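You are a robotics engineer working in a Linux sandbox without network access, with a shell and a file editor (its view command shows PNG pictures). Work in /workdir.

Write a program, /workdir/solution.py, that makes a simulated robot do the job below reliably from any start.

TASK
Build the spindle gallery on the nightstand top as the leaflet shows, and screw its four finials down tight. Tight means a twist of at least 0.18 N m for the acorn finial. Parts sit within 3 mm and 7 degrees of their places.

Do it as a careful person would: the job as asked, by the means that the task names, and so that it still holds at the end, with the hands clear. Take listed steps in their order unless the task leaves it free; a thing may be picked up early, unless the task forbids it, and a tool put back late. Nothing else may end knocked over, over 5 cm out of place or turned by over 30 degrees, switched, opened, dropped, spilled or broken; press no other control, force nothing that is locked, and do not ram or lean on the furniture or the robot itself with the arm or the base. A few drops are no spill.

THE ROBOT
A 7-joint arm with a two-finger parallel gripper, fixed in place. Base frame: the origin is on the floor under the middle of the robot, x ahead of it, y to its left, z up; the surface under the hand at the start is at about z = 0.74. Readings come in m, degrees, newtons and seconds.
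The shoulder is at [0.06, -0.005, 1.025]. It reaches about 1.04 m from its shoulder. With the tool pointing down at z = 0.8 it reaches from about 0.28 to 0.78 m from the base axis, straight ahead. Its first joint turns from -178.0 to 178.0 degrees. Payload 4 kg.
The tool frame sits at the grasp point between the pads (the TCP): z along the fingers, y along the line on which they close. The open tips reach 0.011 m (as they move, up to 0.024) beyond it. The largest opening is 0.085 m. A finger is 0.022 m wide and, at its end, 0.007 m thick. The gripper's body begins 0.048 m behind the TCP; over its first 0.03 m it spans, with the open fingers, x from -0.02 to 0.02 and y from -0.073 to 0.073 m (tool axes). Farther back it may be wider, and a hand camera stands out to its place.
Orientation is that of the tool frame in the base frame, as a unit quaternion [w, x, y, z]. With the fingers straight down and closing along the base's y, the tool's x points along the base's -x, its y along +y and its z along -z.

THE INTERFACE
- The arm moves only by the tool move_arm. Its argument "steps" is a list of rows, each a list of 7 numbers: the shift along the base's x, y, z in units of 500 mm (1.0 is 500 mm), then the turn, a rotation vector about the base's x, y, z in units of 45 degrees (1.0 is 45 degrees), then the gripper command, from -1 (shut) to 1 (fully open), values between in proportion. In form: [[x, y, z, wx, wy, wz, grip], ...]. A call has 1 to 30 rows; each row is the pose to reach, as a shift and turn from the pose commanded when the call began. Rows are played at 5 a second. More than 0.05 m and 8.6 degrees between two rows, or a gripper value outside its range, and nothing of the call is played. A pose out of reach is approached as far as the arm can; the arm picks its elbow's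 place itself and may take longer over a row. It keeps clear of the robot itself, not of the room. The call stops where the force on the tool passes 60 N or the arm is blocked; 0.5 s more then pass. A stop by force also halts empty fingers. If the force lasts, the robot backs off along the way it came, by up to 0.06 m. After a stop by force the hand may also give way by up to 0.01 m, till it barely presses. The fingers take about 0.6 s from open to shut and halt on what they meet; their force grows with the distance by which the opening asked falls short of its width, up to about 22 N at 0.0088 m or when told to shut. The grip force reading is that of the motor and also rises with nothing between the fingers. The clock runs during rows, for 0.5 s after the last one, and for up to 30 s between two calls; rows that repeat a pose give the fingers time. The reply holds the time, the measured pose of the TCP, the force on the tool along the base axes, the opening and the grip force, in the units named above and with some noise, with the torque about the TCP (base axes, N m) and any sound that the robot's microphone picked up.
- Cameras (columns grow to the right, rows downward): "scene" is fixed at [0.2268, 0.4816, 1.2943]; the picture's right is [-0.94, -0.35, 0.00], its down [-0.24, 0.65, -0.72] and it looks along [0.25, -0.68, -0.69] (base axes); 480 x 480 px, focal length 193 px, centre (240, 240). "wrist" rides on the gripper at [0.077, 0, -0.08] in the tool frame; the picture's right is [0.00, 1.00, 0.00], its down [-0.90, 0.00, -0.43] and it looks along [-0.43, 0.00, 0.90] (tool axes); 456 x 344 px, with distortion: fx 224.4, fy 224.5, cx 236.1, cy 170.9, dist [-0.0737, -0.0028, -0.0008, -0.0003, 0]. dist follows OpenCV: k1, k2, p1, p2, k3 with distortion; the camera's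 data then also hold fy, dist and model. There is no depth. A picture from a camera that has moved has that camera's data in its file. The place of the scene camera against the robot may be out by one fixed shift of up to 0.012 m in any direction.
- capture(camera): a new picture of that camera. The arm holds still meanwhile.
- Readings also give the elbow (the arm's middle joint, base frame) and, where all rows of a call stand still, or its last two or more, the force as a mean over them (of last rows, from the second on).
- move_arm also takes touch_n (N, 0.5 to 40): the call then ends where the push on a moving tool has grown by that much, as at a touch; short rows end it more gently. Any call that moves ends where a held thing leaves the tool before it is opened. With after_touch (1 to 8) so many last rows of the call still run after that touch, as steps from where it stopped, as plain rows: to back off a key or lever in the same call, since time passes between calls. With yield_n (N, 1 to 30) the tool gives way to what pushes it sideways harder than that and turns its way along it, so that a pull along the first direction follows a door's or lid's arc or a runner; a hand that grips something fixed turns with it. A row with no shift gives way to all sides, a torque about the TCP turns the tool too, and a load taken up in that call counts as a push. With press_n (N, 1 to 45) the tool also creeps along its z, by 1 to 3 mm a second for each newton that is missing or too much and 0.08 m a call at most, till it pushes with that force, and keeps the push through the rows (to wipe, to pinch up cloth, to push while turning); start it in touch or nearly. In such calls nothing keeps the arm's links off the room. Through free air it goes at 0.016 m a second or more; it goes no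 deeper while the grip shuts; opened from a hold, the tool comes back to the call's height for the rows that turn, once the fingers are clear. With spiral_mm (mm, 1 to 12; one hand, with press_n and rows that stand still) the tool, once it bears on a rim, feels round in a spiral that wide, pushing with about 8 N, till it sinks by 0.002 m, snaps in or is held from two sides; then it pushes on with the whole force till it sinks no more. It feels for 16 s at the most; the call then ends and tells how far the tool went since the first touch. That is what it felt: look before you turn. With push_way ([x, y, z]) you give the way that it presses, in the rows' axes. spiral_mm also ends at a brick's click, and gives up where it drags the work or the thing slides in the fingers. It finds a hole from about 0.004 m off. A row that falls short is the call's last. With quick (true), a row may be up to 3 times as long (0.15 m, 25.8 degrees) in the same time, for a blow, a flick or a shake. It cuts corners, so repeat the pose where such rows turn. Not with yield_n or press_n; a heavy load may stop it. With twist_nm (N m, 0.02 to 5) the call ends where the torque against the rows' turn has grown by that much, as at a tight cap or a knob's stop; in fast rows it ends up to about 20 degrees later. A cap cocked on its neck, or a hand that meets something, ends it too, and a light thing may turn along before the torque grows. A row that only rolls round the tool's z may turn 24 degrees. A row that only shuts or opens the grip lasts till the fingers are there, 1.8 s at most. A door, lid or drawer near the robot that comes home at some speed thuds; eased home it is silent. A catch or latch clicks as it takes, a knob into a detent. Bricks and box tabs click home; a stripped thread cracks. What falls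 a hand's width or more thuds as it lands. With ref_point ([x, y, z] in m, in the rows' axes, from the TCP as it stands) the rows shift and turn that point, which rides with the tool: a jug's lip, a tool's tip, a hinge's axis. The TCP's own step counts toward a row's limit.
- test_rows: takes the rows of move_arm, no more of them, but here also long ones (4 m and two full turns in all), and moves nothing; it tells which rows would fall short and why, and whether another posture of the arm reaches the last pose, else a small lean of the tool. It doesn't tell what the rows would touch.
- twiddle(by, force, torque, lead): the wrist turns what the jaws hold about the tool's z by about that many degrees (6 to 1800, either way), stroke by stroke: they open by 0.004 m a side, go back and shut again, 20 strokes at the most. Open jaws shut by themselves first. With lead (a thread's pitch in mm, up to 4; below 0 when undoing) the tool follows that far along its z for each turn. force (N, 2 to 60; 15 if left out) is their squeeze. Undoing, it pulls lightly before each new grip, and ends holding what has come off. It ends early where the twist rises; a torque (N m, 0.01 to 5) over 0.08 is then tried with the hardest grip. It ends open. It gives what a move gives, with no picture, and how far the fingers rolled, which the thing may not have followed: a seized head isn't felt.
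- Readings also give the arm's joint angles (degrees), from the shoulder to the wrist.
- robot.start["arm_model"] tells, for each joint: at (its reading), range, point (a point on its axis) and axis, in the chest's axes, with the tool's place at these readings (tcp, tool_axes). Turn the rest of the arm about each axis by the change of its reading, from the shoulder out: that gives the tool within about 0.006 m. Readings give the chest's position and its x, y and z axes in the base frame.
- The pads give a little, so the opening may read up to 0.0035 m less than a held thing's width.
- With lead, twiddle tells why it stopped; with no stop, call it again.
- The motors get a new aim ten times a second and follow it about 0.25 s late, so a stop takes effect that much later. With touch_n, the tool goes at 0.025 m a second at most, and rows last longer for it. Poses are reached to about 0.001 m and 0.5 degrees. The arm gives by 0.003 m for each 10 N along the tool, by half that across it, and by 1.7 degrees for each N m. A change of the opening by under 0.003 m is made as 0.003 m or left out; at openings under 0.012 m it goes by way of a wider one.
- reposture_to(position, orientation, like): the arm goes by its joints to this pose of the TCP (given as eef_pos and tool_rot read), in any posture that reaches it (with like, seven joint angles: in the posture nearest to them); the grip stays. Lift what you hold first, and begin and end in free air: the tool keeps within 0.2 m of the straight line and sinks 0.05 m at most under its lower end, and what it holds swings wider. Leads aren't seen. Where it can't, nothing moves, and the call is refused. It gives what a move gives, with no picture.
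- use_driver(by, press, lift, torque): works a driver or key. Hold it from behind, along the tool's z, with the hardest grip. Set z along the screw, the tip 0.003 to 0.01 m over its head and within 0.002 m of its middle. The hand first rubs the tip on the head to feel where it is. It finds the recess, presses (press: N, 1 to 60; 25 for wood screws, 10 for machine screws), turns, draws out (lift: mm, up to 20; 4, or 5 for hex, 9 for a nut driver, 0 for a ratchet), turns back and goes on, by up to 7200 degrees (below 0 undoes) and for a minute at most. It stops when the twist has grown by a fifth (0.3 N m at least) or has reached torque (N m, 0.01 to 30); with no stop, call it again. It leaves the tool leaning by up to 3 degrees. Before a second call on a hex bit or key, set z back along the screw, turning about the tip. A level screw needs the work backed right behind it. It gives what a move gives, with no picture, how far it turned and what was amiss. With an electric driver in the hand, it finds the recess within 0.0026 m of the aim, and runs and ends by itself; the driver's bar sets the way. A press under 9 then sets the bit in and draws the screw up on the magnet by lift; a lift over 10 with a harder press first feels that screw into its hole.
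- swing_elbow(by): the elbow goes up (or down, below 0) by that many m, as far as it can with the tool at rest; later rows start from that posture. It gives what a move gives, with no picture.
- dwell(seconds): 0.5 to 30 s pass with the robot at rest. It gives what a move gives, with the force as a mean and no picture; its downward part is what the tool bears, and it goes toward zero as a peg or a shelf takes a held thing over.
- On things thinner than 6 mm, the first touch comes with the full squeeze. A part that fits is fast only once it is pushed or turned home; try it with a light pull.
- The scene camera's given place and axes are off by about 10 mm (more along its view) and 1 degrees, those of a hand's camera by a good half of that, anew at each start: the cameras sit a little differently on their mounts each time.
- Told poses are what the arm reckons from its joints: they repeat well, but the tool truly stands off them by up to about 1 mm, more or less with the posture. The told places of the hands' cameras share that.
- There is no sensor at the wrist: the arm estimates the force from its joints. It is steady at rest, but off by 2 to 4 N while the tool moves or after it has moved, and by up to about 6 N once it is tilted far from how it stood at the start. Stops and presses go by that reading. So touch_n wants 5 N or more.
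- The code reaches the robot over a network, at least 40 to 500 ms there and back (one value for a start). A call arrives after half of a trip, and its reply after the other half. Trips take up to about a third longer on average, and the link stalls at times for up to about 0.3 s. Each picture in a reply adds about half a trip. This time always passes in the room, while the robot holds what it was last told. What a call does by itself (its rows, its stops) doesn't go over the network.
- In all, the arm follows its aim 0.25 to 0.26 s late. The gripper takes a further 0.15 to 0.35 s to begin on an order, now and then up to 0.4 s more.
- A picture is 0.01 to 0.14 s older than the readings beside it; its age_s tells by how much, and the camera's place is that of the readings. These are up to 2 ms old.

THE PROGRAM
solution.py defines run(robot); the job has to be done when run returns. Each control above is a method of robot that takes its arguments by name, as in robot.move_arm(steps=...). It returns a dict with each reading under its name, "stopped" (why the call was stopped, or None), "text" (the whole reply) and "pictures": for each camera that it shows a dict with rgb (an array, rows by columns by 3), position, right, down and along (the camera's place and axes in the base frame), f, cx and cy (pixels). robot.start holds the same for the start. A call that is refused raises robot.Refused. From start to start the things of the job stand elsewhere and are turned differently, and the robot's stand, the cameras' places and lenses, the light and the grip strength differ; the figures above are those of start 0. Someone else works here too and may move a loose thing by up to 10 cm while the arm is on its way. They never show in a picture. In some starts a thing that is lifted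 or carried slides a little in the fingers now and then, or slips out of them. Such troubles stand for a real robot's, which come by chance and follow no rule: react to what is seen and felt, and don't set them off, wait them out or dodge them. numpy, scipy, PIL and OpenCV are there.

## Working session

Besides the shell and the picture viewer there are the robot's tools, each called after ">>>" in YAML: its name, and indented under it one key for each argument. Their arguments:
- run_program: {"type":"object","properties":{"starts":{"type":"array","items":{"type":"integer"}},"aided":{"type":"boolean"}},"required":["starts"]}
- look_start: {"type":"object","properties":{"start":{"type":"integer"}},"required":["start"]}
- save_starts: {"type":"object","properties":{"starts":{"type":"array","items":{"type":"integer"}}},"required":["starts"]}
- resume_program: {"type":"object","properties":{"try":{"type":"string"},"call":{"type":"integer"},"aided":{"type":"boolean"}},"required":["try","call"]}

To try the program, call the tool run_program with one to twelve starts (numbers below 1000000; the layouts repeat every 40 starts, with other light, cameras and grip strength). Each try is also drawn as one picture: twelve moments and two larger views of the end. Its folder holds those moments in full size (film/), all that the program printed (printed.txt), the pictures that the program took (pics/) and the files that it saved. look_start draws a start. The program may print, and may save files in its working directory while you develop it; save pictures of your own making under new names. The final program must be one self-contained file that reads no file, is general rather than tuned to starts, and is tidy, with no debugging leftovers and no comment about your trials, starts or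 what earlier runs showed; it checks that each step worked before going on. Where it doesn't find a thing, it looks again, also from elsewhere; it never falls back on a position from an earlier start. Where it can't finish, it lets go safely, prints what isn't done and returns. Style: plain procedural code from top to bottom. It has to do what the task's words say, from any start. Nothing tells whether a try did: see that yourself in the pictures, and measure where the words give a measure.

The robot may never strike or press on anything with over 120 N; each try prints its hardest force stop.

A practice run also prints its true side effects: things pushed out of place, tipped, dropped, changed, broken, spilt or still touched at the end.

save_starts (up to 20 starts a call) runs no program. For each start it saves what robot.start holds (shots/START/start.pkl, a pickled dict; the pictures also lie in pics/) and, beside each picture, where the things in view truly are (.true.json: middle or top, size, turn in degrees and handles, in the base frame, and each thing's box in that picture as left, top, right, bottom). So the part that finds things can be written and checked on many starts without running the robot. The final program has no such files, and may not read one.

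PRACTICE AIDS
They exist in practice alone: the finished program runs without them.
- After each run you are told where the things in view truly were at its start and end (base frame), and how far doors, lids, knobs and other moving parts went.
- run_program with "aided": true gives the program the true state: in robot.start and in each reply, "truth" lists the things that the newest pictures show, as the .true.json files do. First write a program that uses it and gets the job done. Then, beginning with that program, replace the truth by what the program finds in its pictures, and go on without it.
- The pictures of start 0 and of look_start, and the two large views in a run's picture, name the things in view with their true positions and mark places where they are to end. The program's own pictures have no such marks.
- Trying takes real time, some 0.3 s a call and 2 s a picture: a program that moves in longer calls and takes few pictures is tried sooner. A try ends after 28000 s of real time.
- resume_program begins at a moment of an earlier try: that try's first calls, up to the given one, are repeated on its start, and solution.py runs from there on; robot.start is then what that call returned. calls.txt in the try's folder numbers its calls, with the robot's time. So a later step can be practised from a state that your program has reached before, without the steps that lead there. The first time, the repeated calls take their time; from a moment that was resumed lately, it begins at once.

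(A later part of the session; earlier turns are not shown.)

>>> run_program:
  starts: [135,136,137,138,139,140,141,142,143,144,145,146]
  aided: true

```text
start 135: the program ran to its end; ended at 3575 s after 1633 calls; force stops 0; side effects: none; picture: runs/065_start135/film.png
truly, at the start (base frame, m): nightstand top middle [0.539, 0.276, 0.787], turned -75.0 degrees; corner post middle [0.477, -0.165, 0.765], turned -72.0 degrees; corner post middle [0.359, -0.191, 0.765], turned -170.0 degrees; corner post middle [0.424, 0.05, 0.765], turned -37.0 degrees; corner post middle [0.722, -0.004, 0.765], turned -79.0 degrees; turned spindle middle [0.395, 0.57, 0.783], turned -90.0 degrees; turned spindle middle [0.395, 0.525, 0.783], turned -90.0 degrees; turned spindle middle [0.395, 0.48, 0.783], turned -90.0 degrees; turned spindle middle [0.44, 0.57, 0.783], turned -90.0 degrees; turned spindle middle [0.44, 0.525, 0.783], turned -90.0 degrees; turned spindle middle [0.44, 0.48, 0.783], turned -90.0 degrees; turned spindle middle [0.485, 0.57, 0.783], turned -90.0 degrees; turned spindle middle [0.485, 0.525, 0.783], turned -90.0 degrees; turned spindle middle [0.485, 0.48, 0.783], turned -90.0 degrees; long rail middle [0.348, 0.071, 0.748], turned 77.0 degrees; short rail middle [0.584, 0.034, 0.748], turned 0.0 degrees
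truly, at the end (base frame, m): nightstand top middle [0.539, 0.277, 0.787], turned -75.0 degrees; corner post middle [0.644, 0.166, 0.783], turned -90.0 degrees; corner post middle [0.504, 0.127, 0.783], turned 151.0 degrees; corner post middle [0.573, 0.426, 0.783], turned 17.0 degrees; corner post middle [0.434, 0.388, 0.783], turned 69.0 degrees; turned spindle middle [0.527, 0.414, 0.783], turned -94.0 degrees; turned spindle middle [0.608, 0.295, 0.783], turned -83.0 degrees; turned spindle middle [0.585, 0.382, 0.783], turned -73.0 degrees; turned spindle middle [0.597, 0.152, 0.783], turned -123.0 degrees; turned spindle middle [0.632, 0.209, 0.783], turned -73.0 degrees; turned spindle middle [0.596, 0.339, 0.783], turned -88.0 degrees; turned spindle middle [0.6, 0.281, 0.764], turned -160.0 degrees; turned spindle middle [0.48, 0.401, 0.783], turned -94.0 degrees; turned spindle middle [0.62, 0.252, 0.783], turned -83.0 degrees; long rail middle [0.609, 0.295, 0.816], turned 105.0 degrees; short rail middle [0.584, 0.034, 0.748], turned 0.0 degrees
Trouble: a post slipped out of the fingers.
Trouble: a long rail slipped out of the fingers.
Trouble: a short rail slipped out of the fingers.
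Trouble: a spindle no longer stands in its hole.
Trouble: a spindle is not where it seemed to be.
Trouble: no spindle is to be found.
Trouble: no spindle is to be found.
Trouble: no spindle is to be found.
Trouble: no spindle is to be found.
Trouble: no spindle is to be found.
Trouble: no spindle is to be found.
Trouble: no spindle is to be found.
Trouble: no spindle is to be found.
Trouble: no spindle is to be found.
Stopped: a spindle could not be put in its place.
Not done: the spindle at (0.135, -0.024) on the top.
Not done: the short rail at (-0.135, 0.0) on the top.
Not done: the short rail at (0.135, 0.0) on the top.
Not done: the finial at (-0.135, 0.072) on the top.
Not done: the finial at (0.135, 0.072) on the top.
Not done: the finial at (-0.135, -0.072) on the top.
Not done: the finial at (0.135, -0.072) on the top.
13 built; 16 troubles; [c1633 p523] END 3575.4 cpu 608.9

start 136: the program ran to its end; ended at 4113 s after 1533 calls; force stops 0; side effects: none; picture: runs/065_start136/film.png
truly, at the start (base frame, m): nightstand top middle [0.457, 0.23, 0.787], turned -90.0 degrees; corner post middle [0.305, -0.014, 0.765], turned -113.0 degrees; corner post middle [0.321, -0.068, 0.765], turned -51.0 degrees; corner post middle [0.382, -0.099, 0.765], turned 29.0 degrees; corner post middle [0.46, -0.08, 0.765], turned 141.0 degrees; turned spindle middle [0.345, 0.57, 0.783], turned -90.0 degrees; turned spindle middle [0.345, 0.525, 0.783], turned -90.0 degrees; turned spindle middle [0.345, 0.48, 0.783], turned -90.0 degrees; turned spindle middle [0.39, 0.57, 0.783], turned -90.0 degrees; turned spindle middle [0.39, 0.525, 0.783], turned -90.0 degrees; turned spindle middle [0.39, 0.48, 0.783], turned -90.0 degrees; turned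 spindle middle [0.435, 0.57, 0.783], turned -90.0 degrees; turned spindle middle [0.435, 0.525, 0.783], turned -90.0 degrees; turned spindle middle [0.435, 0.48, 0.783], turned -90.0 degrees; long rail middle [0.306, 0.276, 0.748], turned -89.0 degrees; short rail middle [0.473, 0.031, 0.748], turned -4.0 degrees
truly, at the end (base frame, m): nightstand top middle [0.454, 0.229, 0.787], turned -91.0 degrees; corner post middle [0.379, 0.096, 0.783], turned -133.0 degrees; corner post middle [0.385, 0.366, 0.783], turned -10.0 degrees; turned spindle middle [0.433, 0.365, 0.783], turned -101.0 degrees; turned spindle middle [0.481, 0.364, 0.783], turned -101.0 degrees; long rail middle [0.526, 0.228, 0.816], turned -91.0 degrees; short rail middle [0.457, 0.365, 0.816], turned -1.0 degrees; short rail middle [0.451, 0.094, 0.816], turned -1.0 degrees; acorn finial middle [0.385, 0.366, 0.839], turned -57.0 degrees; acorn finial middle [0.379, 0.096, 0.839], turned 132.0 degrees; acorn finial middle [0.529, 0.363, 0.839], turned -113.0 degrees; acorn finial middle [0.523, 0.093, 0.839], turned 37.0 degrees; leaflet middle [0.771, 0.219, 0.873], turned -78.0 degrees
Trouble: a post slipped out of the fingers.
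Trouble: a post slipped out of the fingers.
Trouble: a post is not in its place.
Trouble: a post slipped out of the fingers.
Trouble: a spindle slipped out of the fingers.
Trouble: a long rail slipped out of the fingers.
Trouble: a short rail slipped out of the fingers.
Trouble: a short rail is not in its place.
Trouble: a short rail slipped out of the fingers.
Trouble: a short rail is not in its place.
Trouble: a finial is not in its place.
20 built; 15 troubles; [c1533 p250] END 4113.2 cpu 272.7

start 137: the program ran to its end; ended at 4453 s after 1689 calls; force stops 0; side effects: none; picture: runs/065_start137/film.png
truly, at the start (base frame, m): nightstand top middle [0.301, 0.527, 0.787], turned 144.0 degrees; corner post middle [0.556, 0.172, 0.765], turned -100.0 degrees; corner post middle [0.515, 0.118, 0.765], turned -73.0 degrees; corner post middle [0.563, 0.418, 0.765], turned -121.0 degrees; corner post middle [0.617, 0.174, 0.765], turned -27.0 degrees; turned spindle middle [-0.018, 0.647, 0.783], turned -45.0 degrees; turned spindle middle [0.014, 0.615, 0.783], turned -45.0 degrees; turned spindle middle [0.046, 0.583, 0.783], turned -45.0 degrees; turned spindle middle [0.014, 0.679, 0.783], turned -45.0 degrees; turned spindle middle [0.046, 0.647, 0.783], turned -45.0 degrees; turned spindle middle [0.078, 0.615, 0.783], turned -45.0 degrees; turned spindle middle [0.046, 0.711, 0.783], turned -45.0 degrees; turned spindle middle [0.078, 0.679, 0.783], turned -45.0 degrees; turned spindle middle [0.109, 0.647, 0.783], turned -45.0 degrees; long rail middle [0.252, 0.329, 0.748], turned -47.0 degrees; short rail middle [0.417, 0.34, 0.748], turned 36.0 degrees
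truly, at the end (base frame, m): nightstand top middle [0.3, 0.526, 0.787], turned 144.0 degrees; corner post middle [0.452, 0.506, 0.783], turned -157.0 degrees; turned spindle middle [0.395, 0.428, 0.783], turned -85.0 degrees; turned spindle middle [0.423, 0.467, 0.783], turned -84.0 degrees; long rail middle [0.257, 0.469, 0.816], turned 144.0 degrees; short rail middle [0.409, 0.447, 0.816], turned -126.0 degrees; short rail middle [0.191, 0.606, 0.816], turned -126.0 degrees; acorn finial middle [0.367, 0.389, 0.839], turned -154.0 degrees; acorn finial middle [0.451, 0.505, 0.84], turned 49.0 degrees; acorn finial middle [0.148, 0.548, 0.839], turned 25.0 degrees; acorn finial middle [0.233, 0.664, 0.839], turned -145.0 degrees
Trouble: a post slipped out of the fingers.
Trouble: a spindle slipped out of the fingers.
Trouble: a spindle is not in its place.
Trouble: a long rail slipped out of the fingers.
Trouble: a long rail is not in its place.
Trouble: a spindle no longer stands in its hole.
Trouble: a long rail slipped out of the fingers.
Trouble: a short rail slipped out of the fingers.
Trouble: a finial slipped out of the fingers.
20 built; 11 troubles; [c1689 p235] END 4452.9 cpu 193.9

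start 138: the program ran to its end; ended at 3514 s after 1263 calls; force stops 0; side effects: none; picture: runs/065_start138/film.png
truly, at the start (base frame, m): nightstand top middle [0.405, 0.475, 0.787], turned -58.0 degrees; corner post middle [0.6, 0.122, 0.765], turned 85.0 degrees; corner post middle [0.638, 0.066, 0.765], turned 48.0 degrees; corner post middle [0.566, 0.172, 0.765], turned 151.0 degrees; corner post middle [0.674, 0.348, 0.765], turned -80.0 degrees; turned spindle middle [0.088, 0.612, 0.783], turned -45.0 degrees; turned spindle middle [0.12, 0.58, 0.783], turned -45.0 degrees; turned spindle middle [0.152, 0.548, 0.783], turned -45.0 degrees; turned spindle middle [0.12, 0.644, 0.783], turned -45.0 degrees; turned spindle middle [0.152, 0.612, 0.783], turned -45.0 degrees; turned spindle middle [0.184, 0.58, 0.783], turned -45.0 degrees; turned spindle middle [0.152, 0.675, 0.783], turned -45.0 degrees; turned spindle middle [0.184, 0.644, 0.783], turned -45.0 degrees; turned spindle middle [0.215, 0.612, 0.783], turned -45.0 degrees; long rail middle [0.267, 0.397, 0.748], turned -45.0 degrees; short rail middle [0.518, 0.261, 0.748], turned 65.0 degrees
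truly, at the end (base frame, m): nightstand top middle [0.404, 0.467, 0.787], turned -57.0 degrees; corner post middle [0.417, 0.314, 0.783], turned -35.0 degrees; corner post middle [0.391, 0.62, 0.783], turned -151.0 degrees; corner post middle [0.27, 0.541, 0.783], turned 131.0 degrees; turned spindle middle [0.465, 0.506, 0.783], turned -58.0 degrees; turned spindle middle [0.44, 0.544, 0.783], turned -58.0 degrees; turned spindle middle [0.416, 0.582, 0.783], turned -48.0 degrees; turned spindle middle [0.351, 0.594, 0.783], turned -72.0 degrees; turned spindle middle [0.489, 0.468, 0.783], turned -66.0 degrees; turned spindle middle [0.311, 0.568, 0.783], turned -70.0 degrees; turned spindle middle [0.513, 0.43, 0.783], turned -47.0 degrees; long rail middle [0.465, 0.506, 0.816], turned -57.0 degrees; short rail middle [0.331, 0.581, 0.816], turned 33.0 degrees; short rail middle [0.478, 0.353, 0.816], turned 33.0 degrees; acorn finial middle [0.392, 0.619, 0.839], turned -70.0 degrees; acorn finial middle [0.271, 0.541, 0.839], turned 169.0 degrees
Trouble: a post slipped out of the fingers.
Trouble: a post slipped out of the fingers.
Trouble: a spindle slipped out of the fingers.
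Trouble: a spindle slipped out of the fingers.
Trouble: a long rail slipped out of the fingers.
Trouble: a finial slipped out of the fingers.
20 built; 10 troubles; [c1263 p194] END 3513.7 cpu 118.6

start 139: the program ran to its end; ended at 4177 s after 1619 calls; force stops 0; side effects: none; picture: runs/065_start139/film.png
truly, at the start (base frame, m): nightstand top middle [0.361, 0.515, 0.787], turned -58.0 degrees; corner post middle [0.54, 0.179, 0.765], turned -82.0 degrees; corner post middle [0.773, 0.176, 0.765], turned 158.0 degrees; corner post middle [0.647, 0.097, 0.765], turned -178.0 degrees; corner post middle [0.614, 0.052, 0.765], turned -172.0 degrees; turned spindle middle [0.053, 0.647, 0.783], turned -45.0 degrees; turned spindle middle [0.085, 0.615, 0.783], turned -45.0 degrees; turned spindle middle [0.116, 0.583, 0.783], turned -45.0 degrees; turned spindle middle [0.085, 0.679, 0.783], turned -45.0 degrees; turned spindle middle [0.116, 0.647, 0.783], turned -45.0 degrees; turned spindle middle [0.148, 0.615, 0.783], turned -45.0 degrees; turned spindle middle [0.116, 0.711, 0.783], turned -45.0 degrees; turned spindle middle [0.148, 0.679, 0.783], turned -45.0 degrees; turned spindle middle [0.18, 0.647, 0.783], turned -45.0 degrees; long rail middle [0.242, 0.404, 0.748], turned -41.0 degrees; short rail middle [0.491, 0.348, 0.748], turned 37.0 degrees
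truly, at the end (base frame, m): nightstand top middle [0.362, 0.483, 0.787], turned -59.0 degrees; corner post middle [0.23, 0.561, 0.783], turned -52.0 degrees; corner post middle [0.353, 0.637, 0.783], turned -110.0 degrees; turned spindle middle [0.447, 0.483, 0.783], turned 179.0 degrees; turned spindle middle [0.4, 0.56, 0.783], turned -59.0 degrees; turned spindle middle [0.376, 0.598, 0.783], turned -49.0 degrees; turned spindle middle [0.271, 0.586, 0.783], turned -58.0 degrees; turned spindle middle [0.47, 0.444, 0.783], turned -49.0 degrees; turned spindle middle [0.423, 0.521, 0.783], turned -50.0 degrees; turned spindle middle [0.312, 0.611, 0.783], turned -60.0 degrees; long rail middle [0.423, 0.521, 0.816], turned -58.0 degrees; short rail middle [0.291, 0.599, 0.816], turned 32.0 degrees; short rail middle [0.432, 0.368, 0.816], turned 32.0 degrees; acorn finial middle [0.353, 0.636, 0.839], turned -111.0 degrees; acorn finial middle [0.23, 0.561, 0.839], turned -21.0 degrees; acorn finial middle [0.494, 0.406, 0.839], turned -146.0 degrees
Trouble: a post slipped out of the fingers.
Trouble: a post slipped out of the fingers.
Trouble: a post is not in its place.
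Trouble: a spindle slipped out of the fingers.
Trouble: a spindle slipped out of the fingers.
Trouble: a spindle slipped out of the fingers.
Trouble: a long rail slipped out of the fingers.
Trouble: a short rail slipped out of the fingers.
Trouble: a short rail slipped out of the fingers.
Trouble: a finial slipped out of the fingers.
Trouble: a finial slipped out of the fingers.
Trouble: a finial is not in its place.
20 built; 16 troubles; [c1619 p276] END 4177.0 cpu 187.0

start 140: the program ran to its end; ended at 4090 s after 1382 calls; force stops 0; side effects: none; picture: runs/065_start140/film.png
truly, at the start (base frame, m): nightstand top middle [0.482, 0.125, 0.787], turned -80.0 degrees; corner post middle [0.535, -0.138, 0.765], turned 9.0 degrees; corner post middle [0.408, -0.332, 0.765], turned -92.0 degrees; corner post middle [0.354, -0.253, 0.765], turned 149.0 degrees; corner post middle [0.294, -0.209, 0.765], turned -172.0 degrees; turned spindle middle [0.345, 0.42, 0.783], turned -90.0 degrees; turned spindle middle [0.345, 0.375, 0.783], turned -90.0 degrees; turned spindle middle [0.345, 0.33, 0.783], turned -90.0 degrees; turned spindle middle [0.39, 0.42, 0.783], turned -90.0 degrees; turned spindle middle [0.39, 0.375, 0.783], turned -90.0 degrees; turned spindle middle [0.39, 0.33, 0.783], turned -90.0 degrees; turned spindle middle [0.435, 0.42, 0.783], turned -90.0 degrees; turned spindle middle [0.435, 0.375, 0.783], turned -90.0 degrees; turned spindle middle [0.435, 0.33, 0.783], turned -90.0 degrees; long rail middle [0.321, 0.095, 0.748], turned -97.0 degrees; short rail middle [0.382, -0.106, 0.748], turned 0.0 degrees
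truly, at the end (base frame, m): nightstand top middle [0.481, 0.125, 0.787], turned -81.0 degrees; corner post middle [0.388, 0.247, 0.783], turned 161.0 degrees; corner post middle [0.431, -0.019, 0.783], turned 26.0 degrees; corner post middle [0.531, 0.27, 0.783], turned -83.0 degrees; turned spindle middle [0.436, 0.254, 0.783], turned -110.0 degrees; turned spindle middle [0.483, 0.262, 0.783], turned -102.0 degrees; long rail middle [0.552, 0.136, 0.816], turned -81.0 degrees; short rail middle [0.502, -0.008, 0.816], turned 9.0 degrees; short rail middle [0.46, 0.259, 0.816], turned 9.0 degrees; acorn finial middle [0.431, -0.02, 0.839], turned -51.0 degrees; acorn finial middle [0.388, 0.247, 0.839], turned 99.0 degrees; acorn finial middle [0.53, 0.27, 0.839], turned 125.0 degrees; acorn finial middle [0.573, 0.003, 0.839], turned -151.0 degrees; leaflet middle [0.728, 0.01, 0.873], turned -85.0 degrees
Trouble: a post slipped out of the fingers.
Trouble: a post slipped out of the fingers.
Trouble: a spindle slipped out of the fingers.
Trouble: a long rail slipped out of the fingers.
Trouble: a short rail slipped out of the fingers.
Trouble: the grip missed a short rail.
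Trouble: a finial slipped out of the fingers.
20 built; 10 troubles; [c1382 p212] END 4090.2 cpu 203.6

start 141: the program ran to its end; ended at 2416 s after 1089 calls; force stops 0; side effects: none; picture: runs/065_start141/film.png
truly, at the start (base frame, m): nightstand top middle [0.364, 0.421, 0.787], turned -45.0 degrees; corner post middle [0.563, 0.306, 0.765], turned 91.0 degrees; corner post middle [0.609, 0.327, 0.765], turned 85.0 degrees; corner post middle [0.447, 0.079, 0.765], turned -4.0 degrees; corner post middle [0.586, 0.252, 0.765], turned 17.0 degrees; turned spindle middle [0.053, 0.576, 0.783], turned -45.0 degrees; turned spindle middle [0.085, 0.545, 0.783], turned -45.0 degrees; turned spindle middle [0.085, 0.608, 0.783], turned -45.0 degrees; turned spindle middle [0.116, 0.576, 0.783], turned -45.0 degrees; turned spindle middle [0.148, 0.545, 0.783], turned -45.0 degrees; turned spindle middle [0.116, 0.64, 0.783], turned -45.0 degrees; turned spindle middle [0.148, 0.608, 0.783], turned -45.0 degrees; turned spindle middle [0.18, 0.576, 0.783], turned -45.0 degrees; long rail middle [0.247, 0.333, 0.748], turned 125.0 degrees; short rail middle [0.513, 0.142, 0.748], turned 138.0 degrees; short rail middle [0.78, 0.151, 0.748], turned 0.0 degrees
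truly, at the end (base frame, m): nightstand top middle [0.364, 0.421, 0.787], turned -45.0 degrees; corner post middle [0.511, 0.377, 0.783], turned 50.0 degrees; corner post middle [0.218, 0.465, 0.783], turned -126.0 degrees; corner post middle [0.41, 0.274, 0.783], turned -83.0 degrees; corner post middle [0.32, 0.567, 0.783], turned 88.0 degrees; turned spindle middle [0.415, 0.472, 0.783], turned -54.0 degrees; turned spindle middle [0.44, 0.304, 0.784], turned 67.0 degrees; turned spindle middle [0.351, 0.535, 0.783], turned -37.0 degrees; turned spindle middle [0.285, 0.533, 0.783], turned -59.0 degrees; turned spindle middle [0.447, 0.44, 0.783], turned -46.0 degrees; turned spindle middle [0.383, 0.504, 0.783], turned -55.0 degrees; turned spindle middle [0.461, 0.327, 0.778], turned -77.0 degrees; turned spindle middle [0.251, 0.499, 0.783], turned -69.0 degrees; turned spindle middle [0.479, 0.409, 0.783], turned -138.0 degrees; long rail middle [0.39, 0.454, 0.769], turned 134.0 degrees; short rail middle [0.513, 0.142, 0.748], turned 138.0 degrees
Trouble: a post slipped out of the fingers.
Trouble: a spindle slipped out of the fingers.
Trouble: a spindle slipped out of the fingers.
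Trouble: a long rail slipped out of the fingers.
Trouble: a long rail is not in its place.
Trouble: something is in the way at a long rail.
Trouble: something is in the way at a long rail.
Trouble: something is in the way at a long rail.
Trouble: something is in the way at a long rail.
Trouble: something is in the way at a long rail.
Trouble: something is in the way at a long rail.
Trouble: something is in the way at a long rail.
Trouble: something is in the way at a long rail.
Trouble: something is in the way at a long rail.
Stopped: a long rail could not be put in its place.
Not done: the long rail at (0.0, 0.072) on the top.
Not done: the short rail at (-0.135, 0.0) on the top.
Not done: the short rail at (0.135, 0.0) on the top.
Not done: the finial at (-0.135, 0.072) on the top.
Not done: the finial at (0.135, 0.072) on the top.
Not done: the finial at (-0.135, -0.072) on the top.
Not done: the finial at (0.135, -0.072) on the top.
13 built; 15 troubles; [c1089 p254] END 2415.6 cpu 408.7

start 142: the program ran to its end; ended at 3579 s after 1825 calls; force stops 0; side effects: none; picture: runs/065_start142/film.png
truly, at the start (base frame, m): nightstand top middle [0.336, 0.575, 0.787], turned 143.0 degrees; corner post middle [0.501, 0.235, 0.765], turned -153.0 degrees; corner post middle [0.325, 0.375, 0.765], turned -175.0 degrees; corner post middle [0.556, 0.496, 0.765], turned -160.0 degrees; corner post middle [0.528, 0.163, 0.765], turned -77.0 degrees; turned spindle middle [0.017, 0.682, 0.783], turned -45.0 degrees; turned spindle middle [0.049, 0.651, 0.783], turned -45.0 degrees; turned spindle middle [0.081, 0.619, 0.783], turned -45.0 degrees; turned spindle middle [0.049, 0.714, 0.783], turned -45.0 degrees; turned spindle middle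 [0.081, 0.682, 0.783], turned -45.0 degrees; turned spindle middle [0.113, 0.651, 0.783], turned -45.0 degrees; turned spindle middle [0.081, 0.746, 0.783], turned -45.0 degrees; turned spindle middle [0.113, 0.714, 0.783], turned -45.0 degrees; turned spindle middle [0.145, 0.682, 0.783], turned -45.0 degrees; long rail middle [0.205, 0.416, 0.748], turned -43.0 degrees; short rail middle [0.458, 0.417, 0.748], turned 43.0 degrees
truly, at the end (base frame, m): nightstand top middle [0.335, 0.575, 0.787], turned 143.0 degrees; corner post middle [0.184, 0.598, 0.783], turned 6.0 degrees; corner post middle [0.27, 0.714, 0.783], turned -121.0 degrees; corner post middle [0.487, 0.552, 0.783], turned 169.0 degrees; corner post middle [0.4, 0.436, 0.783], turned 179.0 degrees; turned spindle middle [0.22, 0.571, 0.783], turned 27.0 degrees; turned spindle middle [0.328, 0.491, 0.783], turned -42.0 degrees; turned spindle middle [0.364, 0.464, 0.783], turned -27.0 degrees; turned spindle middle [0.229, 1.111, 0.747], turned -101.0 degrees; turned spindle middle [0.256, 0.544, 0.783], turned -37.0 degrees; turned spindle middle [0.293, 0.518, 0.783], turned 168.0 degrees; turned spindle middle [0.213, 0.637, 0.783], turned -59.0 degrees; turned spindle middle [0.457, 0.514, 0.783], turned -78.0 degrees; turned spindle middle [0.429, 0.475, 0.783], turned -42.0 degrees; long rail middle [0.205, 0.416, 0.748], turned -43.0 degrees; short rail middle [0.458, 0.417, 0.748], turned 43.0 degrees
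Trouble: a post slipped out of the fingers.
Trouble: a post is not in its place.
Trouble: a post slipped out of the fingers.
Trouble: a spindle slipped out of the fingers.
Trouble: a spindle is not in its place.
Trouble: a spindle is not in its place.
Trouble: a spindle slipped out of the fingers.
Trouble: a spindle is not in its place.
Trouble: a spindle slipped out of the fingers.
Trouble: a spindle slipped out of the fingers.
Trouble: no spindle is to be found.
Trouble: no spindle is to be found.
Trouble: no spindle is to be found.
Trouble: no spindle is to be found.
Trouble: no spindle is to be found.
Trouble: no spindle is to be found.
Trouble: no spindle is to be found.
Trouble: no spindle is to be found.
Trouble: no spindle is to be found.
Trouble: no spindle is to be found.
Stopped: a spindle could not be put in its place.
Not done: the spindle at (0.135, -0.024) on the top.
Not done: the long rail at (0.0, 0.072) on the top.
Not done: the short rail at (-0.135, 0.0) on the top.
Not done: the short rail at (0.135, 0.0) on the top.
Not done: the finial at (-0.135, 0.072) on the top.
Not done: the finial at (0.135, 0.072) on the top.
Not done: the finial at (-0.135, -0.072) on the top.
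Not done: the finial at (0.135, -0.072) on the top.
12 built; 22 troubles; [c1825 p620] END 3578.6 cpu 286.4

start 143: the program ran to its end; ended at 4426 s after 1455 calls; force stops 0; side effects: none; picture: runs/065_start143/film.png
truly, at the start (base frame, m): nightstand top middle [0.539, 0.174, 0.787], turned 92.0 degrees; corner post middle [0.465, -0.253, 0.765], turned -25.0 degrees; corner post middle [0.41, -0.042, 0.765], turned -45.0 degrees; corner post middle [0.514, -0.036, 0.765], turned -10.0 degrees; corner post middle [0.504, -0.09, 0.765], turned 156.0 degrees; turned spindle middle [0.395, 0.43, 0.783], turned -90.0 degrees; turned spindle middle [0.44, 0.43, 0.783], turned -90.0 degrees; turned spindle middle [0.485, 0.475, 0.783], turned -90.0 degrees; turned spindle middle [0.485, 0.43, 0.783], turned -90.0 degrees; long rail middle [0.387, 0.169, 0.748], turned -97.0 degrees; short rail middle [0.616, -0.09, 0.748], turned -112.0 degrees; short rail middle [0.623, -0.272, 0.748], turned 170.0 degrees; acorn finial middle [0.535, -0.177, 0.755], turned 151.0 degrees; acorn finial middle [0.42, -0.139, 0.755], turned 45.0 degrees; acorn finial middle [0.349, -0.082, 0.755], turned -109.0 degrees; acorn finial middle [0.391, -0.218, 0.755], turned 19.0 degrees
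truly, at the end (base frame, m): nightstand top middle [0.537, 0.172, 0.787], turned 91.0 degrees; corner post middle [0.613, 0.039, 0.783], turned -37.0 degrees; corner post middle [0.607, 0.309, 0.783], turned 33.0 degrees; corner post middle [0.462, 0.306, 0.783], turned 125.0 degrees; corner post middle [0.469, 0.035, 0.783], turned 30.0 degrees; turned spindle middle [0.565, 0.038, 0.783], turned -138.0 degrees; turned spindle middle [0.516, 0.037, 0.783], turned -138.0 degrees; long rail middle [0.465, 0.171, 0.816], turned 91.0 degrees; short rail middle [0.534, 0.307, 0.816], turned -178.0 degrees; short rail middle [0.54, 0.037, 0.816], turned -179.0 degrees; acorn finial middle [0.612, 0.039, 0.839], turned -163.0 degrees; acorn finial middle [0.607, 0.309, 0.839], turned 45.0 degrees; acorn finial middle [0.468, 0.036, 0.84], turned -91.0 degrees; acorn finial middle [0.463, 0.306, 0.839], turned 161.0 degrees
Trouble: a post slipped out of the fingers.
Trouble: a post is not in its place.
Trouble: a spindle slipped out of the fingers.
Trouble: a spindle is not in its place.
Trouble: a spindle slipped out of the fingers.
Trouble: a long rail slipped out of the fingers.
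Trouble: a long rail is not in its place.
Trouble: the grip missed a long rail.
Trouble: a short rail slipped out of the fingers.
Trouble: a finial slipped out of the fingers.
Trouble: a finial slipped out of the fingers.
20 built; 12 troubles; [c1455 p235] END 4425.6 cpu 134.0

start 144: the program ran to its end; ended at 3442 s after 1264 calls; force stops 0; side effects: none; picture: runs/065_start144/film.png
truly, at the start (base frame, m): nightstand top middle [0.406, 0.48, 0.787], turned -67.0 degrees; corner post middle [0.785, 0.272, 0.765], turned -101.0 degrees; corner post middle [0.523, 0.291, 0.765], turned 83.0 degrees; corner post middle [0.715, 0.462, 0.765], turned 46.0 degrees; corner post middle [0.372, 0.25, 0.765], turned 163.0 degrees; turned spindle middle [0.088, 0.612, 0.783], turned -45.0 degrees; turned spindle middle [0.12, 0.58, 0.783], turned -45.0 degrees; turned spindle middle [0.152, 0.548, 0.783], turned -45.0 degrees; turned spindle middle [0.12, 0.643, 0.783], turned -45.0 degrees; turned spindle middle [0.152, 0.612, 0.783], turned -45.0 degrees; turned spindle middle [0.184, 0.58, 0.783], turned -45.0 degrees; turned spindle middle [0.152, 0.675, 0.783], turned -45.0 degrees; turned spindle middle [0.184, 0.643, 0.783], turned -45.0 degrees; turned spindle middle [0.216, 0.612, 0.783], turned -45.0 degrees; long rail middle [0.094, 0.538, 0.748], turned 133.0 degrees; short rail middle [0.563, 0.2, 0.748], turned 41.0 degrees
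truly, at the end (base frame, m): nightstand top middle [0.402, 0.449, 0.787], turned -67.0 degrees; corner post middle [0.283, 0.545, 0.783], turned 157.0 degrees; corner post middle [0.415, 0.602, 0.783], turned -174.0 degrees; turned spindle middle [0.486, 0.436, 0.783], turned -66.0 degrees; turned spindle middle [0.451, 0.519, 0.783], turned -81.0 degrees; turned spindle middle [0.433, 0.56, 0.783], turned -57.0 degrees; turned spindle middle [0.327, 0.564, 0.783], turned -65.0 degrees; turned spindle middle [0.504, 0.395, 0.783], turned -57.0 degrees; turned spindle middle [0.469, 0.478, 0.783], turned -66.0 degrees; turned spindle middle [0.371, 0.583, 0.783], turned -67.0 degrees; long rail middle [0.469, 0.478, 0.816], turned 113.0 degrees; short rail middle [0.349, 0.573, 0.816], turned 24.0 degrees; short rail middle [0.456, 0.325, 0.816], turned 24.0 degrees; acorn finial middle [0.283, 0.544, 0.839], turned 33.0 degrees; acorn finial middle [0.522, 0.353, 0.839], turned 64.0 degrees; acorn finial middle [0.39, 0.296, 0.839], turned 3.0 degrees
Trouble: a post slipped out of the fingers.
Trouble: a post is not in its place.
Trouble: a post slipped out of the fingers.
Trouble: a spindle slipped out of the fingers.
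Trouble: a spindle slipped out of the fingers.
Trouble: the grip missed a spindle.
Trouble: a long rail slipped out of the fingers.
Trouble: a finial slipped out of the fingers.
Trouble: a finial slipped out of the fingers.
20 built; 12 troubles; [c1264 p229] END 3441.6 cpu 107.6

start 145: the program ran to its end; ended at 89 s after 29 calls; force stops 0; side effects: none; picture: runs/065_start145/film.png
truly, at the start (base frame, m): nightstand top middle [0.556, 0.216, 0.787], turned 95.0 degrees; corner post middle [0.6, -0.318, 0.765], turned -10.0 degrees; corner post middle [0.532, -0.044, 0.765], turned 75.0 degrees; corner post middle [0.57, -0.102, 0.765], turned -85.0 degrees; corner post middle [0.387, -0.049, 0.765], turned 170.0 degrees; turned spindle middle [0.395, 0.52, 0.783], turned -90.0 degrees; turned spindle middle [0.395, 0.475, 0.783], turned -90.0 degrees; turned spindle middle [0.395, 0.43, 0.783], turned -90.0 degrees; turned spindle middle [0.44, 0.52, 0.783], turned -90.0 degrees; turned spindle middle [0.44, 0.475, 0.783], turned -90.0 degrees; turned spindle middle [0.44, 0.43, 0.783], turned -90.0 degrees; turned spindle middle [0.485, 0.52, 0.783], turned -90.0 degrees; turned spindle middle [0.485, 0.475, 0.783], turned -90.0 degrees; turned spindle middle [0.485, 0.43, 0.783], turned -90.0 degrees; long rail middle [0.355, 0.235, 0.748], turned -90.0 degrees; short rail middle [0.481, 0.007, 0.748], turned 8.0 degrees
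truly, at the end (base frame, m): nightstand top middle [0.556, 0.216, 0.787], turned 95.0 degrees; corner post middle [0.6, -0.318, 0.765], turned -10.0 degrees; corner post middle [0.532, -0.044, 0.765], turned 75.0 degrees; corner post middle [0.57, -0.102, 0.765], turned -85.0 degrees; corner post middle [0.387, -0.049, 0.765], turned 170.0 degrees; turned spindle middle [0.395, 0.52, 0.783], turned -90.0 degrees; turned spindle middle [0.395, 0.475, 0.783], turned -90.0 degrees; turned spindle middle [0.395, 0.43, 0.783], turned -90.0 degrees; turned spindle middle [0.44, 0.52, 0.783], turned -90.0 degrees; turned spindle middle [0.44, 0.475, 0.783], turned -90.0 degrees; turned spindle middle [0.44, 0.43, 0.783], turned -90.0 degrees; turned spindle middle [0.485, 0.52, 0.783], turned -90.0 degrees; turned spindle middle [0.485, 0.475, 0.783], turned -90.0 degrees; turned spindle middle [0.485, 0.43, 0.783], turned -90.0 degrees; long rail middle [0.355, 0.235, 0.748], turned -90.0 degrees; short rail middle [0.481, 0.007, 0.748], turned 8.0 degrees
Stopped: the nightstand top was not found.
Not done: the post at (-0.135, 0.072) on the top.
Not done: the post at (0.135, 0.072) on the top.
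Not done: the post at (-0.135, -0.072) on the top.
Not done: the post at (0.135, -0.072) on the top.
Not done: the spindle at (-0.09, 0.072) on the top.
Not done: the spindle at (-0.045, 0.072) on the top.
Not done: the spindle at (0.0, 0.072) on the top.
Not done: the spindle at (0.045, 0.072) on the top.
Not done: the spindle at (0.09, 0.072) on the top.
Not done: the spindle at (-0.135, 0.024) on the top.
Not done: the spindle at (-0.135, -0.024) on the top.
Not done: the spindle at (0.135, 0.024) on the top.
Not done: the spindle at (0.135, -0.024) on the top.
Not done: the long rail at (0.0, 0.072) on the top.
Not done: the short rail at (-0.135, 0.0) on the top.
Not done: the short rail at (0.135, 0.0) on the top.
Not done: the finial at (-0.135, 0.072) on the top.
Not done: the finial at (0.135, 0.072) on the top.
Not done: the finial at (-0.135, -0.072) on the top.
Not done: the finial at (0.135, -0.072) on the top.
0 built; 0 troubles; [c29 p11] END 88.7 cpu 0.56

start 146: the program ran to its end; ended at 4562 s after 1701 calls; force stops 0; side effects: none; picture: runs/065_start146/film.png
truly, at the start (base frame, m): nightstand top middle [0.462, 0.188, 0.787], turned -84.0 degrees; corner post middle [0.383, -0.253, 0.765], turned 116.0 degrees; corner post middle [0.5, -0.224, 0.765], turned -59.0 degrees; corner post middle [0.377, -0.339, 0.765], turned 71.0 degrees; corner post middle [0.508, -0.342, 0.765], turned 30.0 degrees; turned spindle middle [0.345, 0.38, 0.783], turned -90.0 degrees; turned spindle middle [0.39, 0.425, 0.783], turned -90.0 degrees; turned spindle middle [0.39, 0.38, 0.783], turned -90.0 degrees; turned spindle middle [0.435, 0.47, 0.783], turned -90.0 degrees; turned spindle middle [0.435, 0.425, 0.783], turned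 -90.0 degrees; turned spindle middle [0.435, 0.38, 0.783], turned -90.0 degrees; long rail middle [0.294, 0.142, 0.748], turned 87.0 degrees; short rail middle [0.575, -0.15, 0.748], turned -74.0 degrees; short rail middle [0.402, -0.131, 0.748], turned 93.0 degrees; acorn finial middle [0.656, -0.309, 0.755], turned -171.0 degrees; acorn finial middle [0.322, -0.161, 0.755], turned -51.0 degrees
truly, at the end (base frame, m): nightstand top middle [0.461, 0.188, 0.787], turned -85.0 degrees; corner post middle [0.523, 0.328, 0.783], turned -171.0 degrees; corner post middle [0.544, 0.058, 0.783], turned -81.0 degrees; corner post middle [0.4, 0.047, 0.783], turned -70.0 degrees; corner post middle [0.379, 0.317, 0.783], turned -152.0 degrees; turned spindle middle [0.475, 0.324, 0.783], turned 50.0 degrees; turned spindle middle [0.426, 0.32, 0.783], turned -94.0 degrees; long rail middle [0.533, 0.194, 0.816], turned 95.0 degrees; short rail middle [0.473, 0.053, 0.816], turned 5.0 degrees; short rail middle [0.45, 0.322, 0.816], turned 5.0 degrees; acorn finial middle [0.378, 0.316, 0.839], turned 34.0 degrees; acorn finial middle [0.522, 0.328, 0.839], turned 50.0 degrees; acorn finial middle [0.544, 0.059, 0.839], turned -102.0 degrees; acorn finial middle [0.401, 0.047, 0.839], turned -24.0 degrees; leaflet middle [0.751, 0.13, 0.873], turned -89.0 degrees
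Trouble: a post slipped out of the fingers.
Trouble: a post slipped out of the fingers.
Trouble: a spindle slipped out of the fingers.
Trouble: a spindle slipped out of the fingers.
Trouble: a spindle is not in its place.
Trouble: a spindle slipped out of the fingers.
Trouble: a spindle is not in its place.
Trouble: something is in the way at a spindle.
Trouble: a spindle slipped out of the fingers.
Trouble: a spindle no longer stands in its hole.
Trouble: a long rail slipped out of the fingers.
Trouble: a short rail slipped out of the fingers.
Trouble: a finial slipped out of the fingers.
20 built; 16 troubles; [c1701 p282] END 4562.0 cpu 154.9
```

```bash
cd /workdir; ls runs | tail -15; ls runs/065_start145; ls runs/065_start145/pics | head -40; cat runs/065_start145/log.txt | head -50; wc -l src/*
```

```text
064_start78
064_start79
064_start80
065_start135
065_start136
065_start137
065_start138
065_start139
065_start140
065_start141
065_start142
065_start143
065_start144
065_start145
065_start146
calls.txt
film
film.png
joints.txt
log.txt
pics
pics.pkl
printed.txt
solution.py
000_scene.json
000_scene.png
000_wrist.json
000_wrist.png
004_wrist.json
004_wrist.png
006_wrist.json
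006_wrist.png
009_wrist.json
009_wrist.png
012_wrist.json
012_wrist.png
016_wrist.json
016_wrist.png
019_wrist.json
019_wrist.png
021_wrist.json
021_wrist.png
024_wrist.json
024_wrist.png
028_wrist.json
028_wrist.png
033_wrist.json
033_wrist.png
036_wrist.json
036_wrist.png
038_wrist.json
038_wrist.png
[c28 p11] STOPPED Traceback (most recent call last):
  File "solution.py", line 1768, in run
    find_top()
    ~~~~~~~~^^
  File "solution.py", line 1129, in find_top
    raise Trouble("the nightstand top was not found")
<run_path>.Trouble: the nightstand top was not found

[c29 p11] END 88.7 cpu 0.56
  222 src/10_head.py
  190 src/20_motion.py
  290 src/30_vision.py
  109 src/35_map.py
  141 src/36_stray.py
  148 src/38_plan.py
  679 src/40_steps.py
 1779 total
```

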